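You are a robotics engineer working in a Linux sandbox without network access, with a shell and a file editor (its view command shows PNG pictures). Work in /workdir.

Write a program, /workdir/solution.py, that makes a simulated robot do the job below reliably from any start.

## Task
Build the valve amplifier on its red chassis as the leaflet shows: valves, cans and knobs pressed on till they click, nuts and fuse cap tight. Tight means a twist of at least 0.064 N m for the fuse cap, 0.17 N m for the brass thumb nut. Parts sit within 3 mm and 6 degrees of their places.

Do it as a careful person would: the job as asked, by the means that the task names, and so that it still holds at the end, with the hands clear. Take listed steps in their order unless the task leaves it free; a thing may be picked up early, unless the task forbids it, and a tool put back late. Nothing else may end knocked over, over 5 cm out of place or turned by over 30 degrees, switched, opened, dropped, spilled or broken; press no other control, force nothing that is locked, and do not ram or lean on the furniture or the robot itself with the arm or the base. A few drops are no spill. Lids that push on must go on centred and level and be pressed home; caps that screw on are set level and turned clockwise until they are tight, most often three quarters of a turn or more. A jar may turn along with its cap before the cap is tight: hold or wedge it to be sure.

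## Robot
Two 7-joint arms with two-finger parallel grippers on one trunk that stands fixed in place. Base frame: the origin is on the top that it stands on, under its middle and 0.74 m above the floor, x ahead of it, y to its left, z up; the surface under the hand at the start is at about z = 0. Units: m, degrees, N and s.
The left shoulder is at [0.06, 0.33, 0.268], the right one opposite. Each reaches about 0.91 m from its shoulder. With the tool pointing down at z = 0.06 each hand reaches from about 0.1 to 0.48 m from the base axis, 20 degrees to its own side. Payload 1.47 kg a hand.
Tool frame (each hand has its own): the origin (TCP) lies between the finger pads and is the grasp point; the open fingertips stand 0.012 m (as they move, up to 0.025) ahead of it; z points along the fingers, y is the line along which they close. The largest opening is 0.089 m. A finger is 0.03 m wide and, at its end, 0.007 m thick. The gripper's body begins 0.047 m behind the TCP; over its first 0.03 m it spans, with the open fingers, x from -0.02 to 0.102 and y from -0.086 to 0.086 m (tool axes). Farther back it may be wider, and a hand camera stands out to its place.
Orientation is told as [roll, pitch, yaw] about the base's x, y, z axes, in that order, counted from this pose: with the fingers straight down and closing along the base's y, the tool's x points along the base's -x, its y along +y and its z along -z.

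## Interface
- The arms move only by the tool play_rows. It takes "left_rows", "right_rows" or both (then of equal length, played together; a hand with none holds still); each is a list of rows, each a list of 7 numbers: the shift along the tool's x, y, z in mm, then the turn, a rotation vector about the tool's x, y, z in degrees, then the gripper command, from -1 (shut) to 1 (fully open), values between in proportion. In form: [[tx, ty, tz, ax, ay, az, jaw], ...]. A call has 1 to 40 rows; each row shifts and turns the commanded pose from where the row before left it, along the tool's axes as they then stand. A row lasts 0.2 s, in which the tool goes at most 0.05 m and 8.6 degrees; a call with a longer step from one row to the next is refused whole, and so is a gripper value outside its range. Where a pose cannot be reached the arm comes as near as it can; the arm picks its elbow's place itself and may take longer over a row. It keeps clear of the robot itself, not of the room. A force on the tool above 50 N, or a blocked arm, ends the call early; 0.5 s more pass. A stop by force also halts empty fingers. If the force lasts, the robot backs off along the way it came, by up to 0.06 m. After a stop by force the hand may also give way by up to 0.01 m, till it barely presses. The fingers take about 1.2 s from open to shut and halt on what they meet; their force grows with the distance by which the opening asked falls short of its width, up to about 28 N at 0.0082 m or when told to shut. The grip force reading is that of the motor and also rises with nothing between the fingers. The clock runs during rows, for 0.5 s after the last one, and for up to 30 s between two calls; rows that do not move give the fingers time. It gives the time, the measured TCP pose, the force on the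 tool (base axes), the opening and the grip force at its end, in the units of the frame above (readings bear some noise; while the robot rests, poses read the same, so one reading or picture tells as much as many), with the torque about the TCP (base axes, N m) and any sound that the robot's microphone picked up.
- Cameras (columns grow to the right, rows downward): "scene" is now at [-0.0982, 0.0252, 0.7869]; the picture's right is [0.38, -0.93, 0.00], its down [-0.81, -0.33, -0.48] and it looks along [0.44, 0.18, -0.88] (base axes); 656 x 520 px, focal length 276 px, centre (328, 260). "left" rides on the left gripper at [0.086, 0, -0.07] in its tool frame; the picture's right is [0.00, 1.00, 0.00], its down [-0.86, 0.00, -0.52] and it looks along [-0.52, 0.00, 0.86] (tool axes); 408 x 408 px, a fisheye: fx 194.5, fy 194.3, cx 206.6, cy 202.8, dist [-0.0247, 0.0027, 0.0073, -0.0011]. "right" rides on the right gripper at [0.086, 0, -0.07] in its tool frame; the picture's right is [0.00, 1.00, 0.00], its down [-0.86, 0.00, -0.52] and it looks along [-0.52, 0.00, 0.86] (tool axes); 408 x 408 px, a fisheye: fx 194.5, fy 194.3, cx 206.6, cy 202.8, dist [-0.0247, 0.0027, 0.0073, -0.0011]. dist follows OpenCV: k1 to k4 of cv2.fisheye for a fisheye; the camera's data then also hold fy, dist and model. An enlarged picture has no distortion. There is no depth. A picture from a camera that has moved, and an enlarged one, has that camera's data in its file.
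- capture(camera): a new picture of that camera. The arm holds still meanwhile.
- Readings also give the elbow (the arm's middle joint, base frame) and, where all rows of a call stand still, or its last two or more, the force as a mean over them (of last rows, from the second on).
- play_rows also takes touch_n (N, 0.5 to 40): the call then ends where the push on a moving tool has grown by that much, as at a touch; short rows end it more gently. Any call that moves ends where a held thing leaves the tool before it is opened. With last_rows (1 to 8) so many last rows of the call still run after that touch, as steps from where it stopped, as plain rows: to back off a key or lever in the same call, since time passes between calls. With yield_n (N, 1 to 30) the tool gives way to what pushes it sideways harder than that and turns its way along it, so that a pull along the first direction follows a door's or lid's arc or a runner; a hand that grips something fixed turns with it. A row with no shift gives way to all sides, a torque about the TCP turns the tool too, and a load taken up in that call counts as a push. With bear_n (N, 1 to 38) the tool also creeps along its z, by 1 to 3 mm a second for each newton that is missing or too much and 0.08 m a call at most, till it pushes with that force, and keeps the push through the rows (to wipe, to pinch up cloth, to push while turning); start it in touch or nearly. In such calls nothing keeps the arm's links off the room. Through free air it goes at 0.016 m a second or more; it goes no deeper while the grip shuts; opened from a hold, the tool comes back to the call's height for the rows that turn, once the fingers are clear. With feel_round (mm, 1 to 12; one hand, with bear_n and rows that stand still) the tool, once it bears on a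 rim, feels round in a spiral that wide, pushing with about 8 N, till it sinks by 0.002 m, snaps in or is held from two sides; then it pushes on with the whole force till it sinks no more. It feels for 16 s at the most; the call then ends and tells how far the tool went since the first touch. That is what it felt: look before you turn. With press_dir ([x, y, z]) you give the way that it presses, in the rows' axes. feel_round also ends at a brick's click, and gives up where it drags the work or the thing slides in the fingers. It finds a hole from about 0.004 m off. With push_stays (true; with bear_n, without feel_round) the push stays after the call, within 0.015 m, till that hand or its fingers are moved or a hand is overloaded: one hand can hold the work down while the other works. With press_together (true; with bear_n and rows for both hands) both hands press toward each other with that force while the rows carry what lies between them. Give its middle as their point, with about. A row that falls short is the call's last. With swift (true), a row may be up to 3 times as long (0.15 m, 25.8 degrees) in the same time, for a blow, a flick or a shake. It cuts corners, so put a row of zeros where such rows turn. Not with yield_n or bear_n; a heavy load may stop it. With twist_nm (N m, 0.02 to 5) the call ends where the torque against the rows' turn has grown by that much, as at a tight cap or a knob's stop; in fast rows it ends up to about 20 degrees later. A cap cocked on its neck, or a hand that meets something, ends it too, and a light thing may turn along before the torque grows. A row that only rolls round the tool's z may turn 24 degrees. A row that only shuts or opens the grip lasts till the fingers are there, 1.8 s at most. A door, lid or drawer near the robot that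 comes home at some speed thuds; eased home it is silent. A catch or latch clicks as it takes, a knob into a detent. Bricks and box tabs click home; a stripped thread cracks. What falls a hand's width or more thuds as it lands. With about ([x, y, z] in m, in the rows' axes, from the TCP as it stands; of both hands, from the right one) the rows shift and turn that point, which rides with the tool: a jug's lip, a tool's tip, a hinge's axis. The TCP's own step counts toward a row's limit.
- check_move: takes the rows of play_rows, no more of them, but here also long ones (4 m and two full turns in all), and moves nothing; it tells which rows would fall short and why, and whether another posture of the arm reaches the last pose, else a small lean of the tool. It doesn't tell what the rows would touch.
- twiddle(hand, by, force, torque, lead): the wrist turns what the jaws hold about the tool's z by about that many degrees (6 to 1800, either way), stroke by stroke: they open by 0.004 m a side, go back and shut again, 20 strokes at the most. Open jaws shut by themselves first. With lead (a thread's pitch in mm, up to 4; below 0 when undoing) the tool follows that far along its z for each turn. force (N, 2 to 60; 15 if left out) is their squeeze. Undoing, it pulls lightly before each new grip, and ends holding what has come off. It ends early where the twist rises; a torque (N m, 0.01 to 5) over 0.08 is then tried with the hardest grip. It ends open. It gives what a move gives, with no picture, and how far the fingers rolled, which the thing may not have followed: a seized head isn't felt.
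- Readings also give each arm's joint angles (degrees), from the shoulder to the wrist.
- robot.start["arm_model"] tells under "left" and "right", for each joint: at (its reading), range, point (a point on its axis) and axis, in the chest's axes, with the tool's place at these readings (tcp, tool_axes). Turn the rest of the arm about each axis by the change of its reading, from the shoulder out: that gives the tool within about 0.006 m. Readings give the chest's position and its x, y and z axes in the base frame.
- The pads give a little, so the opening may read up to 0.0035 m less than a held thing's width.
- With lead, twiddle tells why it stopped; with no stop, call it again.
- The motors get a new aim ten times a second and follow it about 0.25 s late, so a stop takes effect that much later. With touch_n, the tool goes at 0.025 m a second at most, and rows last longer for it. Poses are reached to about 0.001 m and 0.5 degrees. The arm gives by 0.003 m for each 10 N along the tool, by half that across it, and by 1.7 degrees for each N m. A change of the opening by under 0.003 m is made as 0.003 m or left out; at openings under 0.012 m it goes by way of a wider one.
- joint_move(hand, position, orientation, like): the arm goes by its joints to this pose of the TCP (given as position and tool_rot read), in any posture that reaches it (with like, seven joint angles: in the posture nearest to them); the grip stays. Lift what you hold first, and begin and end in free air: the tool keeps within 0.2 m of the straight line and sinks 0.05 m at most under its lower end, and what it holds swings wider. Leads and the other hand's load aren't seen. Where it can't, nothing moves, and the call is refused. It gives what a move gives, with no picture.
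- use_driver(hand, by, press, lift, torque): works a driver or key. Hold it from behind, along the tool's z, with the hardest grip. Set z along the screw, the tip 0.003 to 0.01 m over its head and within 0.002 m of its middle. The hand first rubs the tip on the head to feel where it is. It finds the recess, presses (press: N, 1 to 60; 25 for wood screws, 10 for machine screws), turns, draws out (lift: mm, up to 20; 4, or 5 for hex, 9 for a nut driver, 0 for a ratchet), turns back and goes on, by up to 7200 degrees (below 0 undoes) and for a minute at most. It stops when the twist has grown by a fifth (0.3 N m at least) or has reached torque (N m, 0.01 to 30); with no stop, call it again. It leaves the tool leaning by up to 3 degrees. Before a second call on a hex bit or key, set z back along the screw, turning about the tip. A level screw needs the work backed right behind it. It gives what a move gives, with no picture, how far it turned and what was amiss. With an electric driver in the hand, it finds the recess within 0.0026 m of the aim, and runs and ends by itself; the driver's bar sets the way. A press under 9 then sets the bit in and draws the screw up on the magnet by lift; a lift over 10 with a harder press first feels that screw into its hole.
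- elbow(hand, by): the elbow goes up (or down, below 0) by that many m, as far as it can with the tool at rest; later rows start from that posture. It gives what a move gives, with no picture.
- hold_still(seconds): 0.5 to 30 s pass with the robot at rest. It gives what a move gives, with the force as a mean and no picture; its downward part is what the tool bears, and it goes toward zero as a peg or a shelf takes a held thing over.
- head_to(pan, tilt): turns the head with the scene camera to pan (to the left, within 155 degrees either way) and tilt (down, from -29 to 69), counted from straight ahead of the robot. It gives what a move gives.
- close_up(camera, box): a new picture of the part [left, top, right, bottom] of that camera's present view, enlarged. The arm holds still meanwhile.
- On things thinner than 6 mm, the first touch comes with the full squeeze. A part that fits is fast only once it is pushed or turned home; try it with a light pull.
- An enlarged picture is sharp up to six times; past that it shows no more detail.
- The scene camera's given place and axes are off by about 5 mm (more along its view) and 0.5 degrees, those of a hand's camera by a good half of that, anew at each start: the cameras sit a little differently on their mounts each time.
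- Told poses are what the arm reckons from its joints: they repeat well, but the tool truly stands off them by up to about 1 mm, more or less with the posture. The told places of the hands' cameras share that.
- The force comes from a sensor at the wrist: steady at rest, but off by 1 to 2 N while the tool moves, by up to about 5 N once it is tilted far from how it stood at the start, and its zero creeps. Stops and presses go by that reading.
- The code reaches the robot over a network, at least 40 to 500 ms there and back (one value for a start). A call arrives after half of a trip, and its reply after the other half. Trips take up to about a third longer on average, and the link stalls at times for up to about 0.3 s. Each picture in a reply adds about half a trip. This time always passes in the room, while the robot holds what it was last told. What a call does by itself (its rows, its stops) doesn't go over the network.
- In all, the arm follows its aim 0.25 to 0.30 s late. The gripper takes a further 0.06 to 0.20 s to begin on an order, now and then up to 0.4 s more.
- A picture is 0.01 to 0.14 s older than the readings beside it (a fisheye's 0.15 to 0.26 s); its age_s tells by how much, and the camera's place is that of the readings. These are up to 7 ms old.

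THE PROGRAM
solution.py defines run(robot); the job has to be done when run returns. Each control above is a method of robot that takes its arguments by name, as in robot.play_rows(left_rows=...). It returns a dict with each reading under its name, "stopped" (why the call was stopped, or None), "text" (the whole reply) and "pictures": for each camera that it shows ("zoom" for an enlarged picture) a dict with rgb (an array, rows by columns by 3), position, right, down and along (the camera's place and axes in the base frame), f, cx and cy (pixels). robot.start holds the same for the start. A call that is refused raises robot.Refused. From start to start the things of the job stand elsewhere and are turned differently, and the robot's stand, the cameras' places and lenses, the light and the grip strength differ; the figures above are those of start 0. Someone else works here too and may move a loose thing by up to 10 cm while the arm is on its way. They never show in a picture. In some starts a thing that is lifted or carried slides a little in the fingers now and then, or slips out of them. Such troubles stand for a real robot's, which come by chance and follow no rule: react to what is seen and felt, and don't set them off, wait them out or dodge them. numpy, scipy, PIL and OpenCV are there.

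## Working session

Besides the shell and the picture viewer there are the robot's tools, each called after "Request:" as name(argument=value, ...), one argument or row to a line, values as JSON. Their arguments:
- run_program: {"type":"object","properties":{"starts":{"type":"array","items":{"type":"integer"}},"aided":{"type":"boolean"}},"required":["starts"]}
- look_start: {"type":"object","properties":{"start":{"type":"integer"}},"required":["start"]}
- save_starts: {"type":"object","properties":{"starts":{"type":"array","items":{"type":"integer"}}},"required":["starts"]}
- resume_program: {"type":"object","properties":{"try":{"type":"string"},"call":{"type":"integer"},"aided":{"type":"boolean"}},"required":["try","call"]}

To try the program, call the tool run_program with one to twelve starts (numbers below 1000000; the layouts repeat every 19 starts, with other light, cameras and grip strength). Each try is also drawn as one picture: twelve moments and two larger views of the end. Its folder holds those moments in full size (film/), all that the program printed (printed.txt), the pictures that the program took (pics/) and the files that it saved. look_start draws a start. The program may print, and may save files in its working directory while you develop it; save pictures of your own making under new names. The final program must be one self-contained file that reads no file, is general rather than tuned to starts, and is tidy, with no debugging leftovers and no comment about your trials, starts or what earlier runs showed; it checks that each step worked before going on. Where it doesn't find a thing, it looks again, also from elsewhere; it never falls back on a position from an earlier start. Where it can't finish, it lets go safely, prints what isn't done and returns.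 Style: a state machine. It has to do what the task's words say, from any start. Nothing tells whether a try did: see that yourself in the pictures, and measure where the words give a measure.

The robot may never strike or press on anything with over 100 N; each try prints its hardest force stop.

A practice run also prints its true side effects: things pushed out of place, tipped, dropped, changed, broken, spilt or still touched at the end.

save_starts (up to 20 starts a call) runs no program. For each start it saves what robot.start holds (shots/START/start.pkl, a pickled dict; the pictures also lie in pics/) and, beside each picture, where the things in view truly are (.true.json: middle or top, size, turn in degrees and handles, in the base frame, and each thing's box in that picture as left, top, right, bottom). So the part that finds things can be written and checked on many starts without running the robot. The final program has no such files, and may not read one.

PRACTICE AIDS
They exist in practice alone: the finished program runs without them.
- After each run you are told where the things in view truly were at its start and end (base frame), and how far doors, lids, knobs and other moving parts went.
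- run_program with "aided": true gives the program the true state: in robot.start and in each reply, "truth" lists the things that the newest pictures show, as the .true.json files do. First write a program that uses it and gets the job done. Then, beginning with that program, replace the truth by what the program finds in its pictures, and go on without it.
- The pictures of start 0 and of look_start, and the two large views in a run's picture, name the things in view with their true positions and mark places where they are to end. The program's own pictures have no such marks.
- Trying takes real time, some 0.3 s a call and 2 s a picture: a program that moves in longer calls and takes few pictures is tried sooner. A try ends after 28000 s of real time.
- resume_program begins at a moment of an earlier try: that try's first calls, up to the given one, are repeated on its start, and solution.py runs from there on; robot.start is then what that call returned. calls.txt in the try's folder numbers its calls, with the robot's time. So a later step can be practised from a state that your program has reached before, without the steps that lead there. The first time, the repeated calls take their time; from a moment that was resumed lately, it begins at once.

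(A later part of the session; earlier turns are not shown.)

```bash
cd /workdir/dev/src; cat 35_vision.py
```

```text
# ---------------------------------------------------------------------------------------------- seeing

RANDOM = np.random.default_rng(0)


def tones(colours):
    """Brightness, yellowness, and redness beside the run from blue to yellow, all as logarithms."""
    red, green, blue = np.moveaxis(np.log(colours + 4), -1, 0)
    return np.stack([green, green - blue, red - green - 0.55 * (green - blue)], -1)


def likeness(values, colour):
    """From 0 to 1, how well tones fit a colour, given by its name or by its numbers in the table.
    Yellow counts as light, so that wood in shadow does not pass for a dark part."""
    values = values + values[..., 1:2] * np.float32([1.5, 0, 0])
    ranges = COLOUR_RANGES[list(COLOURS).index(colour) if isinstance(colour, str) else colour]
    inside = np.minimum(values - ranges[..., 0], ranges[..., 1] - values) * np.float32([3, 10, 14])
    return np.clip(np.minimum(np.minimum(inside[..., 0], inside[..., 1]), inside[..., 2]) + 0.5, 0, 1)


class View:
    """Pictures taken from one place, laid together on a square of a plane (by default a level one)."""

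    def __init__(self, pictures, camera, middle, half, step, axes=np.eye(3)):
        self.eye, self.step, self.axes = true_place(pictures[0], camera.error)[0], step, axes
        self.corner = middle - axes @ [half, half, 0]
        span = step * np.arange(2 * half / step)
        points = lattice(span, span, 0.0) @ axes.T + self.corner
        colours, depth = np.zeros(points.shape, np.float32), np.full(points.shape[:2], -np.inf)
        for picture in pictures:
            new, inside = resample(picture, camera.error, points)
            both = (inside > 0) & (depth > 0)
            if both.sum() > 500:
                new *= colours[both].sum() / new[both].sum()
            colours[inside > depth] = new[inside > depth]
            depth = np.maximum(depth, inside)
        self.colours = colours
        self.seen = (depth > 1).astype(np.uint8)
        self.levels = {}
        self.wood = self.wood_tones(camera.wood)

    def wood_tones(self, usual):
        """The tones of the bench top in this light, judged from what shows of it and of the mats."""
        values = tones(blurred(self.colours, 2))[::4, ::4][self.seen[::4, ::4] > 0]
        values = np.vstack([values, values + [0.25, 0.56, 0.08]])
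        values = values[(np.abs(values - usual) < [0.6, 0.13, 0.08]).all(1)]
        return np.float32(np.median(np.vstack([values, np.tile(usual, (300, 1))]), 0))

    def pixels(self, points):
        """Where points show, as (column, row)."""
        eye = np.float32((self.eye - self.corner) @ self.axes / self.step)
        rays = (np.float32(points) - np.float32(self.eye)) @ np.float32(self.axes)
        scale = eye[2] / np.maximum(-rays[..., 2], np.float32(0.005))
        return np.stack([rays[..., k] * scale + eye[k] for k in (1, 0)], -1)

    def hide(self, points):
        """Marks what lies behind the hull of the points as not seen."""
        points = points[(self.eye - points) @ self.axes[:, 2] > 0.005]
        if len(points):
            cv2.fillConvexPoly(self.seen, cv2.convexHull(np.clip(self.pixels(points), -2e4, 2e4).astype(np.int32)), 0)

    def shows(self, colour, points, blur):
        """From -1 to 1, how well the colour fits at each of a lattice of points; nought where they are not seen."""
        pixels = self.pixels(points)
        return (2 * likeness(sampled(self.at_level(blur)[0], pixels), colour) - 1) * sampled(self.seen, pixels)

    def line_field(self):
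        """The strength and doubled direction of the edges, each counted against those round it."""
        values = tones(blurred(self.colours, max(0.8, 0.4 * MM / self.step)))
        du, dv = (cv2.Sobel(values, -1, *order, scale=MM / self.step / 8) * np.float32([1, 2, 2]) for order in ((1, 0), (0, 1)))
        uu, uv, vv = (du * du).sum(-1), (du * dv).sum(-1), (dv * dv).sum(-1)
        scale = np.sqrt((uu + vv + 1e-6) * (blurred(uu + vv, 2.5 * MM / self.step) + 0.004))
        return np.stack([uu - vv, 2 * uv], -1) / scale[..., None]

    def at_level(self, blur):
        """The tones and the line field, softened."""
        if blur not in self.levels:
            sigma = blur / self.step
            self.levels[blur] = tones(blurred(self.colours, sigma)) - self.wood, blurred(self.line_field(), sigma)
        return self.levels[blur]


def sampled(image, pixels):
    return cv2.remap(image, pixels, None, cv2.INTER_LINEAR if image.dtype == np.float32 else cv2.INTER_NEAREST)


def agreement(kind, centres, axes, views, blur, by_colour=1.0):
    """For each pose of the kind, how well its lines and colours show in the views."""
    sums, weights = np.zeros((2, 3, len(centres)))
    for view in views:
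        own, (points, across, outline, faces, colours) = kind.showing(axes, unit(view.eye - centres))
        points, beside, faces = (view.pixels(some @ np.float32(np.swapaxes(own, 1, 2)) + np.float32(centres[:, None]))
                                 for some in (points, points + (2 * MM + blur) * across, faces))
        values, lines = view.at_level(blur)
        (u, v), (even, odd) = np.moveaxis(beside - points, -1, 0), np.moveaxis(sampled(lines, points), -1, 0)
        for k, (value, weight) in enumerate((
                ((even * (u * u - v * v) + odd * 2 * u * v) / (u * u + v * v + 1e-6), sampled(view.seen, points)),
                (likeness(sampled(values, faces), colours), sampled(view.seen, faces)),
                (likeness(sampled(values, beside), kind.colour), sampled(view.seen, beside) * outline))):
            sums[k] += (value * weight).mean(1)
            weights[k] += weight.mean(1)
    return np.array([1, by_colour, -0.7 * by_colour]) @ (sums / (weights + 0.1)) * (weights[0] / len(views)) ** 0.35


def refine(kind, measure, centres, axes, blur, rounds, turning=2.5):
    """Moves each pose uphill by trying others round it."""
    for k in range(rounds):
        size = 1.3 * blur * 0.5 ** (k / rounds)
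        shifts, turns = (np.concatenate([some, -some], 1) for some in RANDOM.normal(0, size, (2, len(centres), 24, 3)))
        tried_centres = centres[:, None] + shifts * [1, 1, 1.5]
        tried_axes = unit(axes[:, None] + turns * turning / kind.length)
        scores = measure(tried_centres.reshape(-1, 3), tried_axes.reshape(-1, 3), blur).reshape(-1, 48)
        weights = np.maximum(np.argsort(np.argsort(scores), 1) - 41, 0)[..., None] / 21
        centres, axes = (tried_centres * weights).sum(1), unit((tried_axes * weights).sum(1))
    return centres, axes, measure(centres, axes, blur)


def distinct(centres, axes, scores, count, apart):
    """The best poses, no two of them alike."""
    scores, chosen = scores.copy(), []
    while len(chosen) < count and np.isfinite(scores.max()):
        chosen.append(best := scores.argmax())
        near = np.linalg.norm(centres - centres[best], axis=1) < apart
        scores[near & (axes @ axes[best] > 0.85)] = -np.inf
        scores[near] -= 0.1
    return centres[chosen], axes[chosen]


def square(middle, half, step, z):
    span = np.arange(-half, half, step)
    return lattice(middle[0] + span, middle[1] + span, z)


class Patch:
    """A square of the bench: views of it, and the heights of the things in it on which parts may rest."""

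    def __init__(self, views, middle, half, supports=(), barred=()):
        self.views, self.middle, self.half = views, middle, half
        self.spots = square(middle, half + 0.05, 0.002, 0)
        self.relief = np.zeros(self.spots.shape[:2])
        for solid, top in [(solid, solid.top) for solid in supports] + [(solid, 1) for solid in barred]:
            self.relief = np.maximum(self.relief, top * (solid.distance(self.spots + solid.centre[2] * UP) < -0.0025))

    def holds(self, part):
        return np.abs(part.centre - self.middle)[:2].max() < self.half and part.centre[2] > self.middle[2]

    def ground(self, points):
        cells = np.clip(np.rint((points - self.spots[0, 0]) / 0.002), 0, len(self.relief) - 1).astype(int)
        return self.relief[cells[..., 0], cells[..., 1]]

    def afloat(self, kind, centres, axes):
        """How far each pose is above what lies under it."""
        points = centres[:, None] + kind.underside(axes)
        return (points[..., 2] - self.ground(points)).min(1)

    def round_guesses(self, kind):
        """Poses of the kind strewn over the places where its colour stands out."""
        spots = square(self.middle, self.half, 0.002, 0.012)
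        spots[..., 2] += np.where(self.ground(spots) < 1, self.ground(spots), DECK * MM)
        seen = sum(sampled(view.seen, view.pixels(spots)) for view in self.views)
        shows = (seen + sum(view.shows(kind.colour, spots, 2 * MM) for view in self.views)) / np.maximum(2 * seen, 1)
        weight = np.clip(blurred(shows, 2) - np.maximum(blurred(shows, 12), 0.2), 0, 0.3) + 1e-6
        count = int(np.clip(100 * weight.sum(), 3000, 20000))
        centres = spots.reshape(-1, 3)[spread_over(weight.ravel(), count)] + RANDOM.normal(0, 2 * MM, (count, 3))
        tilts = np.radians(RANDOM.choice([*kind.rests, kind.rests[0]], count))[:, None]
        axes = heading(RANDOM.uniform(0, 360, count)) * np.sin(tilts) + UP * np.cos(tilts)
        return centres - self.afloat(kind, centres, axes)[:, None] * UP, axes

    def rectangles(self, colour, length, width, z):
        """For each heading the place where such a rectangle is best filled with the colour; the best first."""
        spots = square(self.middle, self.half + 0.1, 0.004, z)
        shows = np.float32(sum(view.shows(colour, spots, 2 * MM) for view in self.views))
        offsets, found = square([0, 0], 0.182, 0.004, 0), []
        for yaw in np.arange(0, 180, 2.0):
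            inside = (np.abs(offsets @ rotation(yaw * UP)) < [length / 2, width / 2, 1]).all(-1)
            match = cv2.filter2D(shows, -1, np.float32(inside / inside.sum()), borderType=cv2.BORDER_CONSTANT)
            found += [(match.max(), spots.reshape(-1, 3)[match.argmax()], yaw + turn) for turn in (0, 180)]
        return sorted(found, key=lambda option: -option[0])

    def plate_guesses(self, kind):
        length, width = (np.array(kind.size[:2]) - 2 * kind.rim) * MM
        heights = self.middle[2] + np.array([-0.012, 0.018, 0.048]) if kind is GUARD else [BOARD / 2]
        _, centres, yaws = zip(*(found for z in heights for found in self.rectangles(kind.colour, length, width, z)))
        return np.array(centres), heading(np.array(yaws))

    def measure(self, kind, centres, axes, blur, known=()):
        """For each pose, its agreement with the views, less a toll if the kind is unlikely to rest so.
        It is not doubted that a part stands on end where one is known to."""
        afloat = self.afloat(kind, centres, axes)
        toll = (kind.name != GUARD.name) * np.maximum(afloat - 0.003, 0) / 0.04 + np.maximum(-afloat - 0.001, 0) / 0.012
        doubt = kind.doubt * np.clip(4 * np.abs(axes[:, 2]) - 1.2, 0, 1)
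        toll += doubt * np.prod([np.linalg.norm(centres - part.centre, axis=1) > 0.008 for part in known], 0)
        toll += np.maximum(angle_between(axes, UP) - max(kind.rests) - 30, 0) / 60
        return agreement(kind, centres, axes, self.views, blur) - toll

    def settled(self, part):
        """The part stood upright if it leans less than it could without falling, and lifted out of its ground."""
        kind, centres, axes = part.kind, part.centre[None], part.axis[None]
        if abs(part.axis[2]) > (0.93 if kind.length > 4 * kind.radius else 0.985):
            centres, axes, _ = refine(kind, partial(self.measure, kind), centres, np.sign(axes * UP), 0.6 * MM, 8, 0)
        return replace(part, centre=centres[0] - np.clip(self.afloat(kind, centres, axes)[0], -0.0015, 0) * UP, axis=axes[0])

    def candidates(self, kind, expected=()):
        """The likeliest poses of the kind, with those to which the expected parts lead; the best first."""
        measure = partial(self.measure, kind, known=[part for part in expected if part.score > kind.sure and part.axis[2] > 0.9])
        centres, axes = self.round_guesses(kind) if isinstance(kind, Round) else self.plate_guesses(kind)
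        scores = np.concatenate([measure(centres[k:k + 1000], axes[k:k + 1000], 2 * MM) for k in range(0, len(axes), 1000)])
        count = 10 if isinstance(kind, Round) and self.half > 0.1 else 3
        centres, axes = distinct(centres, axes, scores, 3 * count, 0.012)
        centres, axes = distinct(*refine(kind, measure, centres, axes, 2 * MM, 6), count, 0.008)
        centres = np.vstack([centres, centres, *(part.centre for part in expected)])
        axes = np.vstack([axes, -axes, *(part.axis for part in expected)])
        centres, axes = distinct(*refine(kind, measure, centres, axes, MM, 10), count + 2 + len(expected), 0.005)
        found = [Part(kind, *pose) for pose in zip(*refine(kind, measure, centres, axes, 0.5 * MM, 8))]
        found.sort(key=lambda part: -part.score)
        return [self.rolled(found[0])] if kind is GUARD else found

    def rolled(self, guard):
        """The guard, rolled about its length if it then fits the views clearly better."""
        options = [guard]
        for roll in np.arange(-70, 71, 10.0):
            kind, pose = replace(GUARD, roll=roll), (guard.centre[None], guard.axis[None])
            for blur in (2, 1, 0.5):
                *pose, scores = refine(kind, partial(self.measure, kind), *pose, blur * MM, 8)
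            options.append(Part(GUARD, pose[0][0], pose[1][0], scores[0] - 0.05 * (roll != 0), roll))
        return max(options, key=lambda part: part.score)

    def cloth(self):
        """A box round the green cloth, as far as it shows; or None."""
        spots = square(self.middle, self.half, 0.003, 0.015)
        green = np.uint8(sum(view.shows("green", spots, 2 * MM) for view in self.views) > 0.5)
        labels = cv2.connectedComponents(cv2.morphologyEx(green, cv2.MORPH_OPEN, disc(2)))[1]
        sizes = np.bincount(labels.ravel(), labels.ravel() > 0)
        if sizes.max() < 150:
            return None
        (x, y), size, yaw = cv2.minAreaRect(np.float32(spots[labels == sizes.argmax()][:, :2]))
        return box([x, y, 0.015], [*np.subtract(size, 0.015), 0.03], yaw)


def find_leaflet(view):
    """The leaflet as a solid that leans back from its foot, a 42 cm line between wood and paper; or None."""
    along, depth = grid(np.linspace(-0.205, 0.205, 28), [0.004, 0.01])
    ends, back = grid([-1, 1], [0.004, 0.008, 0.012, 0.016])
    paper = np.r_[np.c_[depth, along], np.c_[back, 0.204 * ends]] @ np.eye(2, 3)
    wood = np.r_[np.c_[-depth, along], np.c_[back, 0.218 * ends]] @ np.eye(2, 3)
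    x, y = grid(np.arange(0.36, 0.62, 0.003), np.arange(0.05, 0.35, 0.006))
    feet, best = np.c_[x, y, 0 * x], (0.3, None, None)
    for yaw in np.arange(-20, 21.0):
        inner, outer = (feet[:, None] + some @ rotation(yaw * UP).T for some in (paper, wood))
        scores = (view.shows("wood", outer, MM) + view.shows("cream", inner, MM) - view.shows("wood", inner, MM)).mean(1) / 3
        best = max(best, (scores.max(), feet[scores.argmax()], yaw), key=lambda option: option[0])
    if best[1] is None:
        return None
    axes = rotation(best[2] * UP) @ rotation([0, 24, 0])
    return Solid(best[1] + axes @ [0.05, 0, 0.14], axes, np.array([0.05, 0.215, 0.165]))
```

```bash
cd /workdir/dev/src; cat 60_plan.py
```

```text
# ---------------------------------------------------------------------------------------------- planning

TIP = tip_depth(0.025)
PAD_CORNERS = np.array([[x, 0, z] for x in (-PAD_WIDTH / 2, PAD_WIDTH / 2) for z in (TIP - PAD_LENGTH, TIP)])
RELEASE = 0.010                 # how much wider than a part the fingers open to let go of it
PASSING, STANDING, LAYING = 1.5, 5, 9    # the costs of passing a part on, and of putting it down upright or otherwise;
                                         # one unit is a little less room or a poorer grip


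@dataclass
class Hold:
    """How a part lies in the fingers, in tool axes. The fields may have a row for each of many holds."""
    kind: Round | Plate
    centre: np.ndarray
    axis: np.ndarray
    width: np.ndarray
    cost: np.ndarray

    def __getitem__(self, rows):
        return Hold(self.kind, *(np.asarray(values)[rows] for values in (self.centre, self.axis, self.width, self.cost)))

    def tool_pose(self, centre, axes):
        """The tool's pose that gives the part this centre and these axes."""
        R = axes @ np.swapaxes(frame(self.axis, np.cross([0, 1, 0], self.axis) + 1e-3 * UP), -1, -2)
        return centre - (R @ self.centre[..., None])[..., 0], R

    def aimed(self, R, target):
        """The tool's pose nearest to the given axes that puts the part where the target is."""
        axis = R @ self.axis
        across = np.cross(axis, target.axis * np.sign(axis @ target.axis))
        R = rotation(unit(across) * np.degrees(np.arcsin(np.linalg.norm(across)))) @ R
        return target.centre - R @ self.centre, R

    def part(self, p, R):
        return Part(self.kind, p + R @ self.centre, R @ self.axis)

    def skin(self):
        return Part(self.kind, self.centre, self.axis).skin(0.006)

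    def as_taken(self, part, p, R):
        """This hold, as it comes out when the fingers close on the part at this pose and square it up."""
        if abs(self.axis[1]) > 0.5:
            return replace(self, centre=(part.centre - p) @ R * [1, 0, 1])
        axis = unit(part.axis @ R * [1, 0, 1])
        return replace(self, centre=(part.centre - p) @ R * [1, 0, 1], axis=axis * np.sign(axis @ self.axis))

    def is_skimpy(self, p, R):
        """Whether at this pose the fingertips reach only just past the middle of a thin part that lies flat."""
        part, tips = self.part(p, R), placed(finger_points(self.width), p, R)
        return self.kind in (GUARD, FUSE) and abs(part.axis[2]) < 0.5 and tips[:, 2].min() > part.centre[2] - 0.005

    def slipped(self, change):
        """This hold after the part slid along the tool's z and x (mm) and tipped between the pads (degrees)."""
        along, across, tip = np.moveaxis(change[..., None], -2, 0)
        turn = Rotation.from_rotvec(tip * [0, 1, 0], degrees=True)
        pivot = self.centre + self.axis * np.clip(self.pad_span(), -self.kind.length / 2, self.kind.length / 2).mean()
        centre = self.centre + (along * UP + across * [1, 0, 0]) * MM
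        return replace(self, centre=pivot + turn.apply(centre - pivot), axis=turn.apply(self.axis))

    def toll(self, change):
        """How much better a change must fit a picture to be believed. One picture tells little of depth and tilt,
        and a part slides most readily along the fingers or along itself."""
        z, x, tip = change.T
        askew = np.minimum(np.abs(x), np.abs(x * self.axis[2] - z * self.axis[0]) + 0.2 * np.abs(x))
        return 0.01 * np.hypot(x, z) + (0.02 if self.kind is GUARD else 0.08) * askew + 0.02 * np.abs(tip) + 0.09 * marked(change)

    def pad_span(self):
        """From where to where the pads reach along the part's axis."""
        along = np.sum((PAD_CORNERS - self.centre[..., None, :]) * self.axis[..., None, :], -1)
        return along.min(-1), along.max(-1)


def marked(change):
    """Whether a change in a hold is greater than the camera's own errors could make it seem."""
    z, x, tip = change.T
    return (np.hypot(x, z) > 2.2) | (np.abs(tip) > 4)


@cache
def holds_of(kind):
    """The ways of holding a kind of part, each with a cost for how little of the pads it uses."""
    if kind is GUARD:
        along, depth, pitch = grid(np.arange(-13, 14) * 0.005, np.array([0.008, 0.006, 0.004, 0.002]), [-30, -10, 0, 10, 30])
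        axes = rotation(pitch[:, None] * [0, 1, 0])[:, :, 0]
        centres = (tip_depth(2 * kind.radius) - depth)[:, None] * UP + along[:, None] * axes
        holds = Hold(kind, centres, axes, 0 * along + 2 * kind.radius, 30 * np.abs(along) + 0.004 / depth + 0.5 * (pitch != 0))
        return holds[(pitch != 0) | (np.abs(along) < 0.041)]
    reach, step = kind.length / 2, np.clip(kind.length / 12, 0.0015, 0.005)
    angle, along, beside = grid(np.radians(np.arange(0, 360, 15)), np.arange(-reach - 0.012, reach + 0.012, step),
                                np.arange(-4, 5) * (0.003 if kind.radius > 0.005 else 0.002))
    axes = np.c_[np.sin(angle), 0 * angle, -np.cos(angle)]
    centres = TIP * UP - along[:, None] * axes - beside[:, None] * np.cross([0, 1, 0], axes)
    heights = np.arange(0.25 * MM - reach, reach, 0.5 * MM)
    x, _, z = np.moveaxis(centres[:, None] + heights[:, None] * axes[:, None], -1, 0)
    inside = np.minimum(PAD_WIDTH / 2 - np.abs(x), np.minimum(TIP - z, z - TIP + PAD_LENGTH))
    radii = kind.radius_at(heights) * (inside > 0)
    widths = 2 * radii.max(1)
    touching = (inside > 0) & (radii > widths[:, None] / 2 - 0.6 * MM)
    margin, contact = (inside * touching).max(1) + 1e-9, touching.sum(1) * 0.5 * MM + 1e-9
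    off_centre = (x * touching).sum(1) * 0.5 * MM / contact
    costs = 0.5 * (0.004 / margin) ** 2 + 0.5 * (0.005 / contact) ** 2 + 0.3 * (off_centre / 0.01) ** 2 + 3 * np.abs(centres[:, 0])
    rows = (widths > 1.7 * kind.radius) & (costs < 2.5) & (z.min(1) - kind.radius * np.abs(axes[:, 0]) > -0.034)
    depths, flat = np.arange(-5, 8, 3) * MM, kind.radius_at([0.3 * MM - reach, reach - 0.3 * MM]).min()
    x, depth = grid(np.arange(-3, 4) * 0.003, depths[(depths > 0) | (flat + depths > 0.008)])
    by_the_ends = (np.c_[x, 0 * x, tip_depth(kind.length) - depth], np.tile([0.0, 1, 0], (len(x), 1)), 0 * x + kind.length,
                   1 + 50 * np.abs(x) + 80 * kind.radius * np.exp(-depth / 0.006))
    return Hold(kind, *(np.concatenate([some[rows], more]) for some, more in zip((centres, axes, widths, costs), by_the_ends)))


def attitudes(part):
    """All the axes of a part that come to the same."""
    if part.kind is GUARD:
        return frame(np.array([part.axis, -part.axis]), part.shape.axes(part.axis)[:, 2])
    return frame(part.axis, UP + [1e-3, 0, 0]) @ rotation(np.arange(0, 360, 10.0)[:, None] * UP)


def crowding(gap, enough):
    return np.where(gap < 0.5 * MM, np.inf, 2 * np.maximum(0, 1 - gap / enough) ** 2)


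def leaning(R, most=52):
    lean = angle_between(R[..., 2], -UP)
    return np.where(lean > most, np.inf, (lean / 45) ** 2)


class Planner:
    """Chooses hands, holds and poses for one step of the leaflet; without a step, for putting a part aside."""

    def __init__(self, rig, bench, mover, kind, step=None):
        self.rig, self.bench, self.mover, self.step = rig, bench, mover, step
        self.holds = holds_of(kind)
        self.tried = []     # the poses in which the part has been picked up, fitted or turned
        self.origin = None  # the part as it lay before it was first picked up
        self.leeway = 0.0   # how far the fingers may seem to cut into things, once there has been no other way
        self.untakeable = {hand: np.full(len(self.holds.cost), step is None) for hand in OTHER}
        self.fitting_costs = {hand: self.costs_of_fitting(hand) if step else self.holds.cost + np.inf for hand in OTHER}

    def round_place(self, hand):
        """What a hand has to keep clear of at the part's place."""
        return self.mover.obstacles(hand, self.step, self.bench.seated(self.step).centre)

    def staleness(self, p, R):
        """The cost of poses that are like those already tried; half of it if the hand is turned the other way round."""
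        cost = np.zeros(len(p))
        for (tried_p, tried_R), (way, toll) in itertools.product(self.tried, (([1, 1, 1], 1.5), ([-1, -1, 1], 0.75))):
            cost += toll * ((np.linalg.norm(p - tried_p, axis=1) < 0.01) & (np.abs(R * way - tried_R).max((1, 2)) < 0.3))
        return cost

    def strain(self, hand, p, R, openings, solids):
        """The cost of coming down to each pose and going up again: a long reach, joints near their limits, little room."""
        arm, cost = self.rig.arms[hand], np.full(len(p), np.inf)
        flat = [solid for solid in solids if solid.half[1] > 0.05 and solid.half[2] < 0.01]
        others = [solid for solid in solids if not any(solid is one for one in flat)]
        for opening in np.unique(openings):
            rows = np.flatnonzero(openings == opening)
            points = np.vstack([hand_points(opening), finger_points(max(opening - RELEASE, 0))])
            gap = np.full(len(rows), 0.006)
            for out, up in ((0, 0), (0.015, 0), (0, 0.025), (0.04, 0), (0, 0.06)):
                gap = np.minimum(gap, gaps(points, p[rows] + out * upward(R[rows]) + up * UP, R[rows], others, 0.006) + self.leeway)
                rows, gap = rows[gap > 0.5 * MM], gap[gap > 0.5 * MM]
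            cost[rows] = crowding(gap, 0.006) + crowding(room(points, p[rows], R[rows], flat, 0.003) + self.leeway, 0.003) / 2
        rows = np.isfinite(cost)
        q, ease = arm.solve(p[rows], R[rows])
        wrist_room = clearance(arm.forward(q)[2][:, 5], self.bench.standing()) - 0.05
        cost[rows] += shortfall(ease) + crowding(wrist_room, 0.025) + (np.linalg.norm(p[rows] - arm.foot, axis=1) / 0.7) ** 4
        return cost

    def fitting_options(self, hand, holds):
        """For each of the holds and each way round, the tool's pose with the part at its place, and the cost."""
        target = self.bench.seated(self.step)
        axes = attitudes(target)
        index, way = grid(np.arange(len(holds.cost)), np.arange(len(axes)))
        p, R = holds[index].tool_pose(target.centre, axes[way])
        cost = 2 * np.sqrt(leaning(R))
        rows = np.flatnonzero(np.isfinite(cost))
        cost[rows] += self.strain(hand, p[rows], R[rows], holds.width[index[rows]] + RELEASE, self.round_place(hand))
        return p, R, cost

    def costs_of_fitting(self, hand):
        """The cost of fitting the part from each hold; only those that are square to the pads are gone into."""
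        holds = self.holds
        beside = np.abs(np.cross(holds.centre - TIP * UP, holds.axis)[:, 1])
        upright = holds.axis[:, 2] < -0.99
        likely = np.where(upright, np.isin(np.rint(beside / MM), (0, 6)), (beside < 0.004) & (holds.axis[:, 2] < -0.7))
        rows = np.flatnonzero(np.abs(holds.axis[:, 2]) < 0.01 if holds.kind is GUARD else likely & (holds.cost < 1.5))
        costs = np.full(len(holds.cost), np.inf)
        costs[rows] = self.fitting_options(hand, holds[rows])[2].reshape(len(rows), -1).min(1)
        return costs + holds.cost

    def rule_out(self, hand, hold):
        """Remembers that the hand could not get to the place with a hold at this angle."""
        self.fitting_costs[hand][angle_between(self.holds.axis, hold.axis) < 8] = np.inf

    def rule_out_passing(self, hand, hold):
        """Remembers that the other hand found no way to take the part over at the angle that seemed best."""
        best = self.passing_costs(hand, hold[None]).argmin()
        self.untakeable[OTHER[hand]] |= angle_between(self.holds.axis, self.holds.axis[best]) < 8

    def fittings(self, hand, hold):
        """The cost of fitting the part as the hand holds it, and the poses in which to try it, the best first."""
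        if np.isinf(self.fitting_costs[hand][angle_between(self.holds.axis, hold.axis) < 8]).all():
            return np.inf, []
        p, R, cost = self.fitting_options(hand, hold[None])
        cost += angle_between(R[:, :, 0], self.rig.pose(hand)[1][:, 0]) / 1500
        hover = p + self.step.hover * UP
        cost += 0.8 * self.bench.hides(hover + R @ hold.centre, hover + R @ self.rig.cameras[hand].place)
        best = best_of(cost, p, R, lambda rows: self.staleness(p[rows], R[rows]))
        return cost.min(), [(p[i], R[i]) for i, _ in itertools.islice(best, 8)]

    def has_room(self, hand, hold, pose):
        openings = np.array([hold.width + RELEASE])
        return np.isfinite(self.strain(hand, *stacked([pose]), openings, self.round_place(hand))[0])

    def putting_costs(self, holds):
        """The cost of putting the part down from each hold, and of fitting it from the best hold after that."""
        best = min(10, *(costs.min() for costs in self.fitting_costs.values()))
        return holds.cost + best + np.where(holds.axis[..., 2] < -0.6, STANDING, LAYING)

    def onward_costs(self, hand):
        """For each hold, the cost of fitting the part from it or of putting it down for a better one."""
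        return np.minimum(self.fitting_costs[hand], self.putting_costs(self.holds))

    def passing_costs(self, hand, holds):
        """For each of the hand's holds and each of the other hand's, the cost of passing the part on, and of what follows."""
        space = self.holds.pad_span()[0] - holds.pad_span()[1][:, None]
        cost = self.holds.cost + self.onward_costs(OTHER[hand]) + np.clip(0.006 - space, 0, None) * 60
        cost[:, self.untakeable[OTHER[hand]] | (self.holds.axis[:, 2] > -0.6)] = np.inf
        awkward = PASSING + 0.4 * (holds.axis[:, :1] > 0.5)
        return np.where((space > 0) & (holds.axis[:, 2:] > -0.15) & (np.abs(holds.axis[:, 1:2]) < 0.5), cost + awkward, np.inf)

    def picks(self, part):
        """Yields ways to pick the part up, as (hand, hold, opening, pose), the best with what follows first."""
        holds, axes = self.holds, attitudes(part)
        index, way = grid(np.arange(len(holds.cost)), np.arange(len(axes)))
        p, R = holds[index].tool_pose(part.centre, axes[way])
        rows = np.isfinite(leaning(R)) & (placed(PAD_CORNERS, p, R)[..., 2].min(1) > -0.01)
        index, p, R = index[rows], p[rows], R[rows]
        _, first, alike = np.unique(R.round(3).reshape(-1, 9) + 0, axis=0, return_index=True, return_inverse=True)
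        cost = holds.cost[index] + 0.7 * leaning(R) + self.staleness(p, R)
        options = []
        for hand, arm in self.rig.arms.items():
            onward = np.minimum(self.onward_costs(hand), self.passing_costs(hand, holds).min(1))
            in_reach = arm.solve(np.tile(part.centre, (len(first), 1)), R[first])[1][alike] > -10
            onward += 0.4 * (hand != nearer_hand(part.centre))
            for play, toll in ((0.016, 0), (0.008, 0.3)):
                options.append((np.full(len(p), hand), np.minimum(holds.width[index] + play, FULL_OPENING), index, p, R,
                                np.where(in_reach, cost + onward[index] + toll, np.inf)))
        hands, openings, index, p, R, cost = map(np.concatenate, zip(*options))
        solids = {hand: self.mover.obstacles(hand, part, part.centre) for hand in OTHER}

        def strain(rows):
            extra = np.zeros(len(rows))
            for hand in np.unique(hands[rows]):
                own = rows[hands[rows] == hand]
                extra[hands[rows] == hand] = self.strain(hand, p[own], R[own], openings[own], solids[hand])
            return extra

        for i, _ in best_of(cost, p, R, strain):
            yield str(hands[i]), holds[index[i]], openings[i], (p[i], R[i])

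    def drags(self, part):
        """Yields (hand, pose, shift) for drawing the part toward open ground with the shut fingertips on its top."""
        skin, shifts = part.skin(), 0.04 * heading(np.arange(0, 360, 20.0))
        walls = [solid for solid in self.bench.solids(part) if solid.top > skin[:, 2].min() + 0.003]
        rooms = clearance(np.linspace(0, shifts, 6)[:, :, None] + skin, walls).min(2)
        free = (rooms.min(0) > min(0, rooms[0, 0] - MM)) & (rooms[0] > -0.004)
        way, yaw, lean = grid(np.flatnonzero(free), np.arange(0, 360, 30.0), [-25, 0, 25])
        R = pointing_down(yaw) @ rotation(lean[:, None] * [1, 0, 0])
        p = np.r_[part.centre[:2], skin[:, 2].max()] - tip_depth(0) * R[:, :, 2]
        cost = leaning(R) - 60 * np.minimum(rooms[-1, way], 0.04) + self.staleness(p, R)
        for hand in sorted(OTHER, key=lambda hand: hand != nearer_hand(part.centre)):
            solids = self.mover.obstacles(hand, part, part.centre)

            def strain(rows):
                return sum(self.strain(hand, p[rows] + share * shifts[way[rows]], R[rows], 0.0 * rows, solids) for share in (0, 0.5, 1))

            for i, _ in itertools.islice(best_of(cost, p, R, strain), 5):
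                yield hand, (p[i], R[i]), shifts[way[i]]

    def handovers(self, hand, hold):
        """Yields the other hand's hold and both hands' poses for passing the part on in the air, the best first."""
        costs = self.passing_costs(hand, hold[None])[0]
        taker, other = self.holds[costs.argmin()], OTHER[hand]
        points = {hand: hand_points(hold.width + RELEASE), other: hand_points(taker.width + 0.024)}
        own = cKDTree(placed(points[hand], *hold.tool_pose(np.zeros(3), np.eye(3))))
        turns = [turn for turn in (90, 270, 0, 180) if own.query(
            placed(points[other], *taker.tool_pose(np.zeros(3), rotation(turn * UP)))[np.abs(points[other][:, 2]) > 0.026])[0].min() > 0.008]
        y, swing, rise, roll, turn = grid([-0.06, 0.03], [-30, 0, 30], [0, 20, 45, 70], np.arange(0, 360, 15.0), turns)
        toward = heading(np.sign(self.rig.arms[other].foot[1]) * 90 + swing)
        axis = toward * np.cos(np.radians(rise))[:, None] + UP * np.sin(np.radians(rise))[:, None]
        axes = frame(axis) @ rotation(roll[:, None] * UP)
        centres = np.c_[np.interp(rise, [0, 45], [0.35, 0.31]), y, 0.25 + 0 * y]
        poses = {hand: hold.tool_pose(centres, axes), other: taker.tool_pose(centres, axes @ rotation(turn[:, None] * UP))}
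        cost = 0.5 * (turn % 180 == 0) + np.abs(swing) / 150 + sum(0.2 * leaning(R, 100) for _, R in poses.values())
        solids = self.bench.solids()

        def strain(rows):
            return sum(shortfall(self.rig.arms[who].solve(p[rows], R[rows])[1] / 2)
                       + crowding(room(points[who], p[rows], R[rows], solids, 0.03) - 0.01, 0.02) for who, (p, R) in poses.items())

        for i, _ in best_of(cost, *poses[hand], strain):
            yield taker, {who: (p[i], R[i]) for who, (p, R) in poses.items()}

    def resting_places(self, hand, hold):
        """Yields poses in which to set the part down on the bench or on a mat, where both hands can get at it if may be;
        failing that, back where it came from. Fingers that stand out below it have to stop a little short."""
        kind, solids = hold.kind, self.mover.obstacles(hand)
        x, y = grid(np.arange(0.16, 0.5, 0.02), np.arange(-0.3, 0.7, 0.02))
        spots = np.c_[x, y, 0 * x]
        mats = [board.solids()[0] for board in self.bench.boards.values() if board.kind is not LEAD_BOARD]
        from_edges = np.array([replace(mat, half=mat.half + UP).distance(spots) for mat in mats] + [x + 1])
        spots[:, 2] = BOARD * (from_edges.min(0) < 0)
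        others = [solid for solid in solids if not any(np.array_equal(solid.centre, mat.centre) for mat in mats)]
        free = np.minimum(clearance(spots + 0.004 * UP, others), np.abs(from_edges).min(0)) - np.hypot(kind.length / 2, kind.radius)
        worth = np.where(free > 0.015, np.minimum(free, 0.05) * 40, -np.inf)
        for who, arm in self.rig.arms.items():
            ease = arm.solve(spots, pointing_down(bearing(spots - arm.foot)))[1]
            worth -= np.minimum(shortfall(ease / 2), 5 + 9 * (who == hand)) + (np.linalg.norm(spots - arm.foot, axis=1) / 0.6) ** 4
            worth -= 15 * np.maximum(0, 0.27 - np.linalg.norm(spots - arm.foot, axis=1))
        rests = [(UP, 0), (-UP, 4)] * (kind is not GUARD) + [(heading(way), 3) for way in np.arange(0, 360, 45.0)]
        places = [(Part(kind, spots[spot] - kind.underside(axis[None])[..., 2].min() * UP, axis), toll - worth[spot])
                  for spot, (axis, toll) in itertools.product(np.argsort(-worth)[:40:4], rests)]
        options = []
        for (part, toll), short in itertools.product([*places, (self.origin, 12)], (0, 0.005, 0.01)):
            p, R = hold.tool_pose(part.centre + short * UP, attitudes(part))
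            options.append((p, R, toll + 1000 * short + leaning(R, 60) + self.staleness(p, R)))
        p, R, cost = map(np.concatenate, zip(*options))
        openings = np.full(len(p), min(hold.width + RELEASE, FULL_OPENING))
        for i, _ in best_of(cost, p, R, lambda rows: self.strain(hand, p[rows] + 0.002 * UP, R[rows], openings[rows], solids)):
            yield p[i], R[i]

    def strokes(self):
        """Yields (hand, hold, first pose, angle) of the longest turns that a hand can give the screwed part, the best first."""
        part = self.bench.seated(self.step)
        part.centre -= self.step.thread * MM * UP
        axes = frame(UP, heading(np.arange(0, -720, -5.0)))
        options = []
        for hand, lean in itertools.product(OTHER, range(-75, 76, 15)):
            axis = rotation([0, lean, 0]) @ -UP
            hold = Hold(part.kind, TIP * UP - (part.kind.length / 2 - 0.0085) * axis, axis, 2 * part.kind.radius, 0)
            p, R = hold.tool_pose(part.centre, axes)
            openings = np.full(72, hold.width + RELEASE)
            strain = np.tile(self.strain(hand, p[:72], R[:72], openings, self.round_place(hand)), 2) + self.staleness(p, R)
            for first, count in itertools.product(range(72), (3, 4, 6, 8, 10, 12, 16, 20, 24, 30, 36, 44, 52, 60)):
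                cost = strain[first:first + count + 1].max() + 6 / np.sqrt(count) + abs(lean) / 22
                options += [(cost, (hand, lean), first, count, hold, (p[first], R[first]))] if np.isfinite(cost) else []
        tried = []
        for _, way, first, count, hold, pose in sorted(options, key=lambda option: option[0]):
            alike = [(start - first) % 72 + span <= count for other, start, span in tried if other == way]
            if len(alike) < 3 and not any(alike):
                tried.append((way, first, count))
                yield way[0], hold, pose, 5.0 * count
```

```bash
cd /workdir/runs; cat ../dev/f.sh; ls | tail -5; ls 041* | head -30; cat ../dev/j4.py | head -50; cat ../dev/r1.py
```

```text
f () 
{ 
    awk -v a=$2 -v b=$3 '{n=$1; gsub(/[\[\]]/,"",n); if (n+0>=a && n+0<=b) print}' $1/log.txt | grep -v "cpu " | sed 's/play_rows //; s/press_dir=\[[^]]*\]//; s/stopped in row \([0-9]*\) ([a-z]* hand):/STOP\1/; s/_rows//g' | cut -c1-${4:-230}
}
041_start110
041_start112
041_start113
041_start115
041_start117
041_start100:
calls.txt
film
film.png
log.txt
pics
printed.txt
rec.pkl
solution.py

041_start101:
calls.txt
film
film.png
log.txt
pics
printed.txt
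rec.pkl
solution.py

041_start102:
calls.txt
film
film.png
log.txt
pics
printed.txt
rec.pkl
solution.py

from h1 import *
def sviews(run,n0,middle,half=.22):
    rec=[r for r in pickle.load(open(glob.glob(f'/workdir/runs/{run}/rec.pkl')[0],'rb')) if r['n']>=n0 and r['tag']=='survey'][:8]
    V=[]
    for g in(rec[:4],rec[4:]):
        r=g[0]; v=View([x['pic'] for x in g],cam(r['error'],r['wood']),middle,half,.0007)
        for points in (*np.split(finger_points(r['opening']), 2), BODY_POINTS[BODY_POINTS[:, 0] < 0.04]): v.hide(placed(points,*r['pose']))
        V.append(v)
    return V,rec[0]['n']
if __name__=='__main__':
  for run,n0,m in(('041_start113',0,SIDES[0]),('041_start113',110,SIDES[0]),('041_start113',40,SIDES[1]),('041_start102',446,SIDES[0])):
    V,n=sviews(run,n0,m); P=Patch(V,m,.22)
    print(run,n,[(k.name,(b:=P.candidates(k)[0]).centre[:2]*1e3,round(float(bearing(b.axis))),round(float(b.score),2)) for k in BOARDS])
# usage: r1.py run:n,n,n run:n ... -> sheet of recorded pictures
from lib import *
import cv2
ims=[]
for a in sys.argv[1:]:
    run,ns=a.split(':'); rec={r['n']:r for r in pickle.load(open(glob.glob(f'/workdir/runs/{run}/rec.pkl')[0],'rb'))}
    if ns.isalpha() or '_' in ns: ns=[n for n,r in rec.items() if r['tag']==ns]
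    else: ns=map(int,ns.split(','))
    for n in ns:
        im=cv2.resize(rec[n]['pic']['rgb'],(int(os.environ.get("W",300)),)*2,interpolation=cv2.INTER_AREA); cv2.putText(im,f'{run[-3:]}:{n}',(2,12),0,.45,(255,0,255),1,cv2.LINE_AA); ims.append(im)
sheet(ims)
```

```bash
cd /workdir/runs; . ../dev/f.sh; f 041_start102 140 170 250; echo ------; f 041_start113 84 96 250
```

```text
140 228.3 right=2  R [202.2,94.8,79.3] [-0.3,0.2,120.1] F[0.3,0.4,-0.2] T[-0.08,0.04,0.0] w0.0/23.1 q[40,11,32,132,-10,38,139]
   [140] == INSPECT guard
141 228.3 check_move right=16  right hand would fall short: row 11, 12, 13, 14, 15, 16 (row 11: the arm would meet the other arm; short by 0.006 m and 11.0 degrees; another posture of the arm reaches the last pose)
142 228.3 check_move right=21  every row is in reach
143 233.8 right=21 swift=True  R [161.4,148.6,210.0] [0.0,0.2,-0.1] F[0.3,0.2,-0.1] T[-0.05,0.03,-0.01] w0.0/22.9 q[10,14,72,114,-15,62,-91]
144 233.8 close_up camera=right 
145 233.8 check_move right=14  right hand would fall short: row 2, 3, 4, 5, 6, 7, 8, 9, 10, 11, 12, 13, 14 (row 2: the arm would meet the other arm; short by 0.007 m and 11.0 degrees; another posture of the arm reaches the last pose)
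146 233.8 check_move right=19  every row is in reach
147 239.1 right=19 swift=True  R [308.9,123.7,209.9] [-0.1,0.0,120.0] F[0.4,0.3,0.0] T[-0.05,0.06,0.0] w0.0/22.0 q[33,11,30,108,-6,62,126]
148 239.1 close_up camera=right 
   [148] INSPECT valve guard [213.5  99.    3.3] -> [208.2  98.7   3.2] [0.99, 0.12, -0.0] s1.99 err[0.2 1.7 0.2] tilt 90/0
   [148] == PICK guard
149 239.1 check_move right=10  every row is in reach
150 245.1 right=10 swift=True  R [399.1,-453.3,280.9] [0.1,-0.2,160.0] F[0.2,0.5,-0.2] T[-0.08,0.03,0.0] w0.0/22.6 q[8,-25,-24,130,-10,73,10]
151 245.1 check_move left=20  every row is in reach
152 249.0 left=15 swift=True  L [167.6,94.2,66.8] [0.5,0.0,6.5] F[-0.6,-0.7,2.9] T[0.15,-0.02,0.0] w54.1/0.2 q[52,-24,17,170,12,34,-116] stops so far: 1, the hardest at 50 N STOP15 the force on the tool passed its limit at 50 N (the readings are from
   [152] SETBACK the left hand did not get there: STOP15 the force on the tool passed its limit at 50 N (the readings are from after the stop); the commanded pose is now the measured one
   [152] == RECOVER guard
153 250.2 left=2  L [167.9,94.1,125.4] [0.3,0.1,6.6] F[0.2,0.2,-0.5] T[-0.02,0.03,-0.01] w54.1/0.0 q[53,-36,14,166,11,50,-116] stops so far: 1, the hardest at 50 N
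   [153] == CHOOSE guard
   [153] == INSPECT guard
154 250.2 check_move left=13  every row is in reach
155 254.0 left=13 swift=True  L [377.6,647.9,281.0] [0.0,0.2,-135.0] F[0.3,0.1,0.2] T[-0.02,0.05,-0.01] w54.1/0.1 q[-32,-6,-13,114,-1,71,1] stops so far: 1, the hardest at 50 N
156 254.0 check_move right=10  every row is in reach
157 257.0 right=10 swift=True  R [260.5,51.4,209.6] [0.1,-0.1,179.9] F[0.2,0.2,0.0] T[-0.03,0.03,0.0] w0.0/22.6 q[34,-7,27,127,4,60,60] stops so far: 1, the hardest at 50 N
158 257.0 close_up camera=right 
159 257.0 check_move right=8  every row is in reach
160 259.9 right=8 swift=True  R [127.9,41.3,209.6] [0.2,0.1,-40.0] F[0.2,0.2,-0.1] T[-0.04,0.03,0.0] w0.0/22.5 q[56,-18,22,137,8,60,-67] stops so far: 1, the hardest at 50 N
161 259.9 close_up camera=right 
   [161] INSPECT valve guard [208.2  98.7   3.2] -> [208.7  98.5   3. ] [0.99, 0.12, 0.0] s2.10 err[0.7 1.5 0. ] tilt 90/0
   [161] == PICK guard
162 259.9 check_move right=11  every row is in reach
163 266.3 right=11 swift=True  R [397.6,-453.8,281.0] [-0.1,0.1,160.1] F[0.2,0.4,-0.1] T[-0.08,0.03,0.0] w0.0/21.9 q[-4,-24,-14,131,-6,72,5] stops so far: 1, the hardest at 50 N
164 266.3 check_move left=21  every row is in reach
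165 270.3 left=16 swift=True  L [168.2,92.7,60.0] [1.7,-0.7,7.0] F[-0.2,0.3,-0.9] T[-0.01,-0.01,-0.01] w56.4/0.1 q[53,-21,16,169,8,33,-112] stops so far: 2, the hardest at 56 N STOP16 the force on the tool passed its limit at 56 N (the readings are f
   [165] SETBACK the left hand did not get there: STOP16 the force on the tool passed its limit at 56 N (the readings are from after the stop); the commanded pose is now the measured one
   [165] == RECOVER guard
166 271.4 left=2  L [169.1,90.1,121.6] [0.9,-0.8,6.9] F[0.6,-0.1,0.1] T[0.02,0.09,-0.01] w53.5/0.0 q[54,-34,14,165,9,49,-114] stops so far: 2, the hardest at 56 N
167 271.4 check_move left=13  every row is in reach
168 275.0 left=13 swift=True  L [378.2,649.2,280.0] [-0.3,-0.3,-134.9] F[0.0,-0.2,-0.2] T[0.02,0.0,-0.01] w53.5/0.0 q[-30,-5,-15,114,-2,72,1] stops so far: 2, the hardest at 56 N
169 275.0 check_move right=7  every row is in reach
170 277.4 right=7 swift=True  R [286.2,-119.0,356.3] [-0.1,0.3,179.8] F[0.3,0.3,0.0] T[-0.05,0.04,0.0] w0.0/22.8 q[15,-35,20,125,11,88,31] stops so far: 2, the hardest at 56 N
------
84 108.1 check_move right=10  every row is in reach
85 111.1 right=10 swift=True  R [312.7,37.9,214.5] [-0.2,0.1,159.9] F[-0.2,-0.2,-0.1] T[0.02,-0.02,0.01] w88.8/0.1 q[23,-4,32,123,2,60,74]
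86 111.1 close_up camera=right 
   [86] INSPECT valve guard [263.7  73.8  10.5] -> [264.7  73.8  10.8] [0.99, -0.14, 0.03] s1.91 err[0.7 0.8 0.8] tilt 88/11
   [86] == PICK guard
87 111.1 check_move right=9  every row is in reach
88 117.3 right=9 swift=True  R [398.7,-453.4,282.2] [-0.1,0.0,160.0] F[-0.2,-0.2,0.2] T[0.03,-0.03,0.0] w88.8/0.0 q[2,-24,-19,130,-8,73,7]
89 117.3 check_move left=20  every row is in reach
90 121.2 left=15 swift=True  L [283.3,71.7,51.5] [0.0,-1.6,-7.8] F[-0.2,0.0,0.0] T[0.01,-0.04,0.0] w53.6/0.0 q[32,-4,18,156,0,26,-138]
91 123.6 left=10 touch_n=4  L [284.2,71.2,31.3] [-0.1,-1.6,-7.8] F[-0.1,0.2,1.4] T[0.0,0.02,0.01] w53.6/0.3 q[31,0,18,156,-3,22,-136] STOP9 the force on the tool changed by as much as was asked
92 124.4 left=1  L [284.0,72.2,32.2] [0.0,-1.6,-7.8] F[-0.1,-0.1,-0.1] T[0.02,-0.02,0.01] w53.6/0.0 q[31,0,18,156,-3,22,-136]
93 126.1 left=1  L [284.4,71.3,35.3] [0.0,-1.7,-7.7] F[-0.4,1.1,2.2] T[0.03,-0.02,0.02] w0.0/20.6 q[31,0,18,156,-2,23,-136] stops so far: 1, the hardest at 50 N STOP1 the force on the tool passed its limit at 50 N (the readings are from after the sto
   [93] SETBACK the fingers did not close on the part as they should
   [93] == RECOVER guard
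94 127.3 left=1  L [284.4,70.1,35.3] [-0.1,-1.6,-7.8] F[-0.1,-0.2,0.0] T[0.05,-0.02,0.01] w8.0/0.1 q[31,0,18,156,-2,23,-136] stops so far: 1, the hardest at 50 N
95 128.5 left=3  L [284.0,70.6,95.9] [-0.1,-1.7,-7.8] F[0.0,-0.2,0.0] T[0.03,-0.01,0.0] w8.0/0.0 q[33,-12,18,154,4,36,-141] stops so far: 1, the hardest at 50 N
   [95] == CHOOSE guard
   [95] == INSPECT guard
96 128.5 check_move left=13  every row is in reach
```

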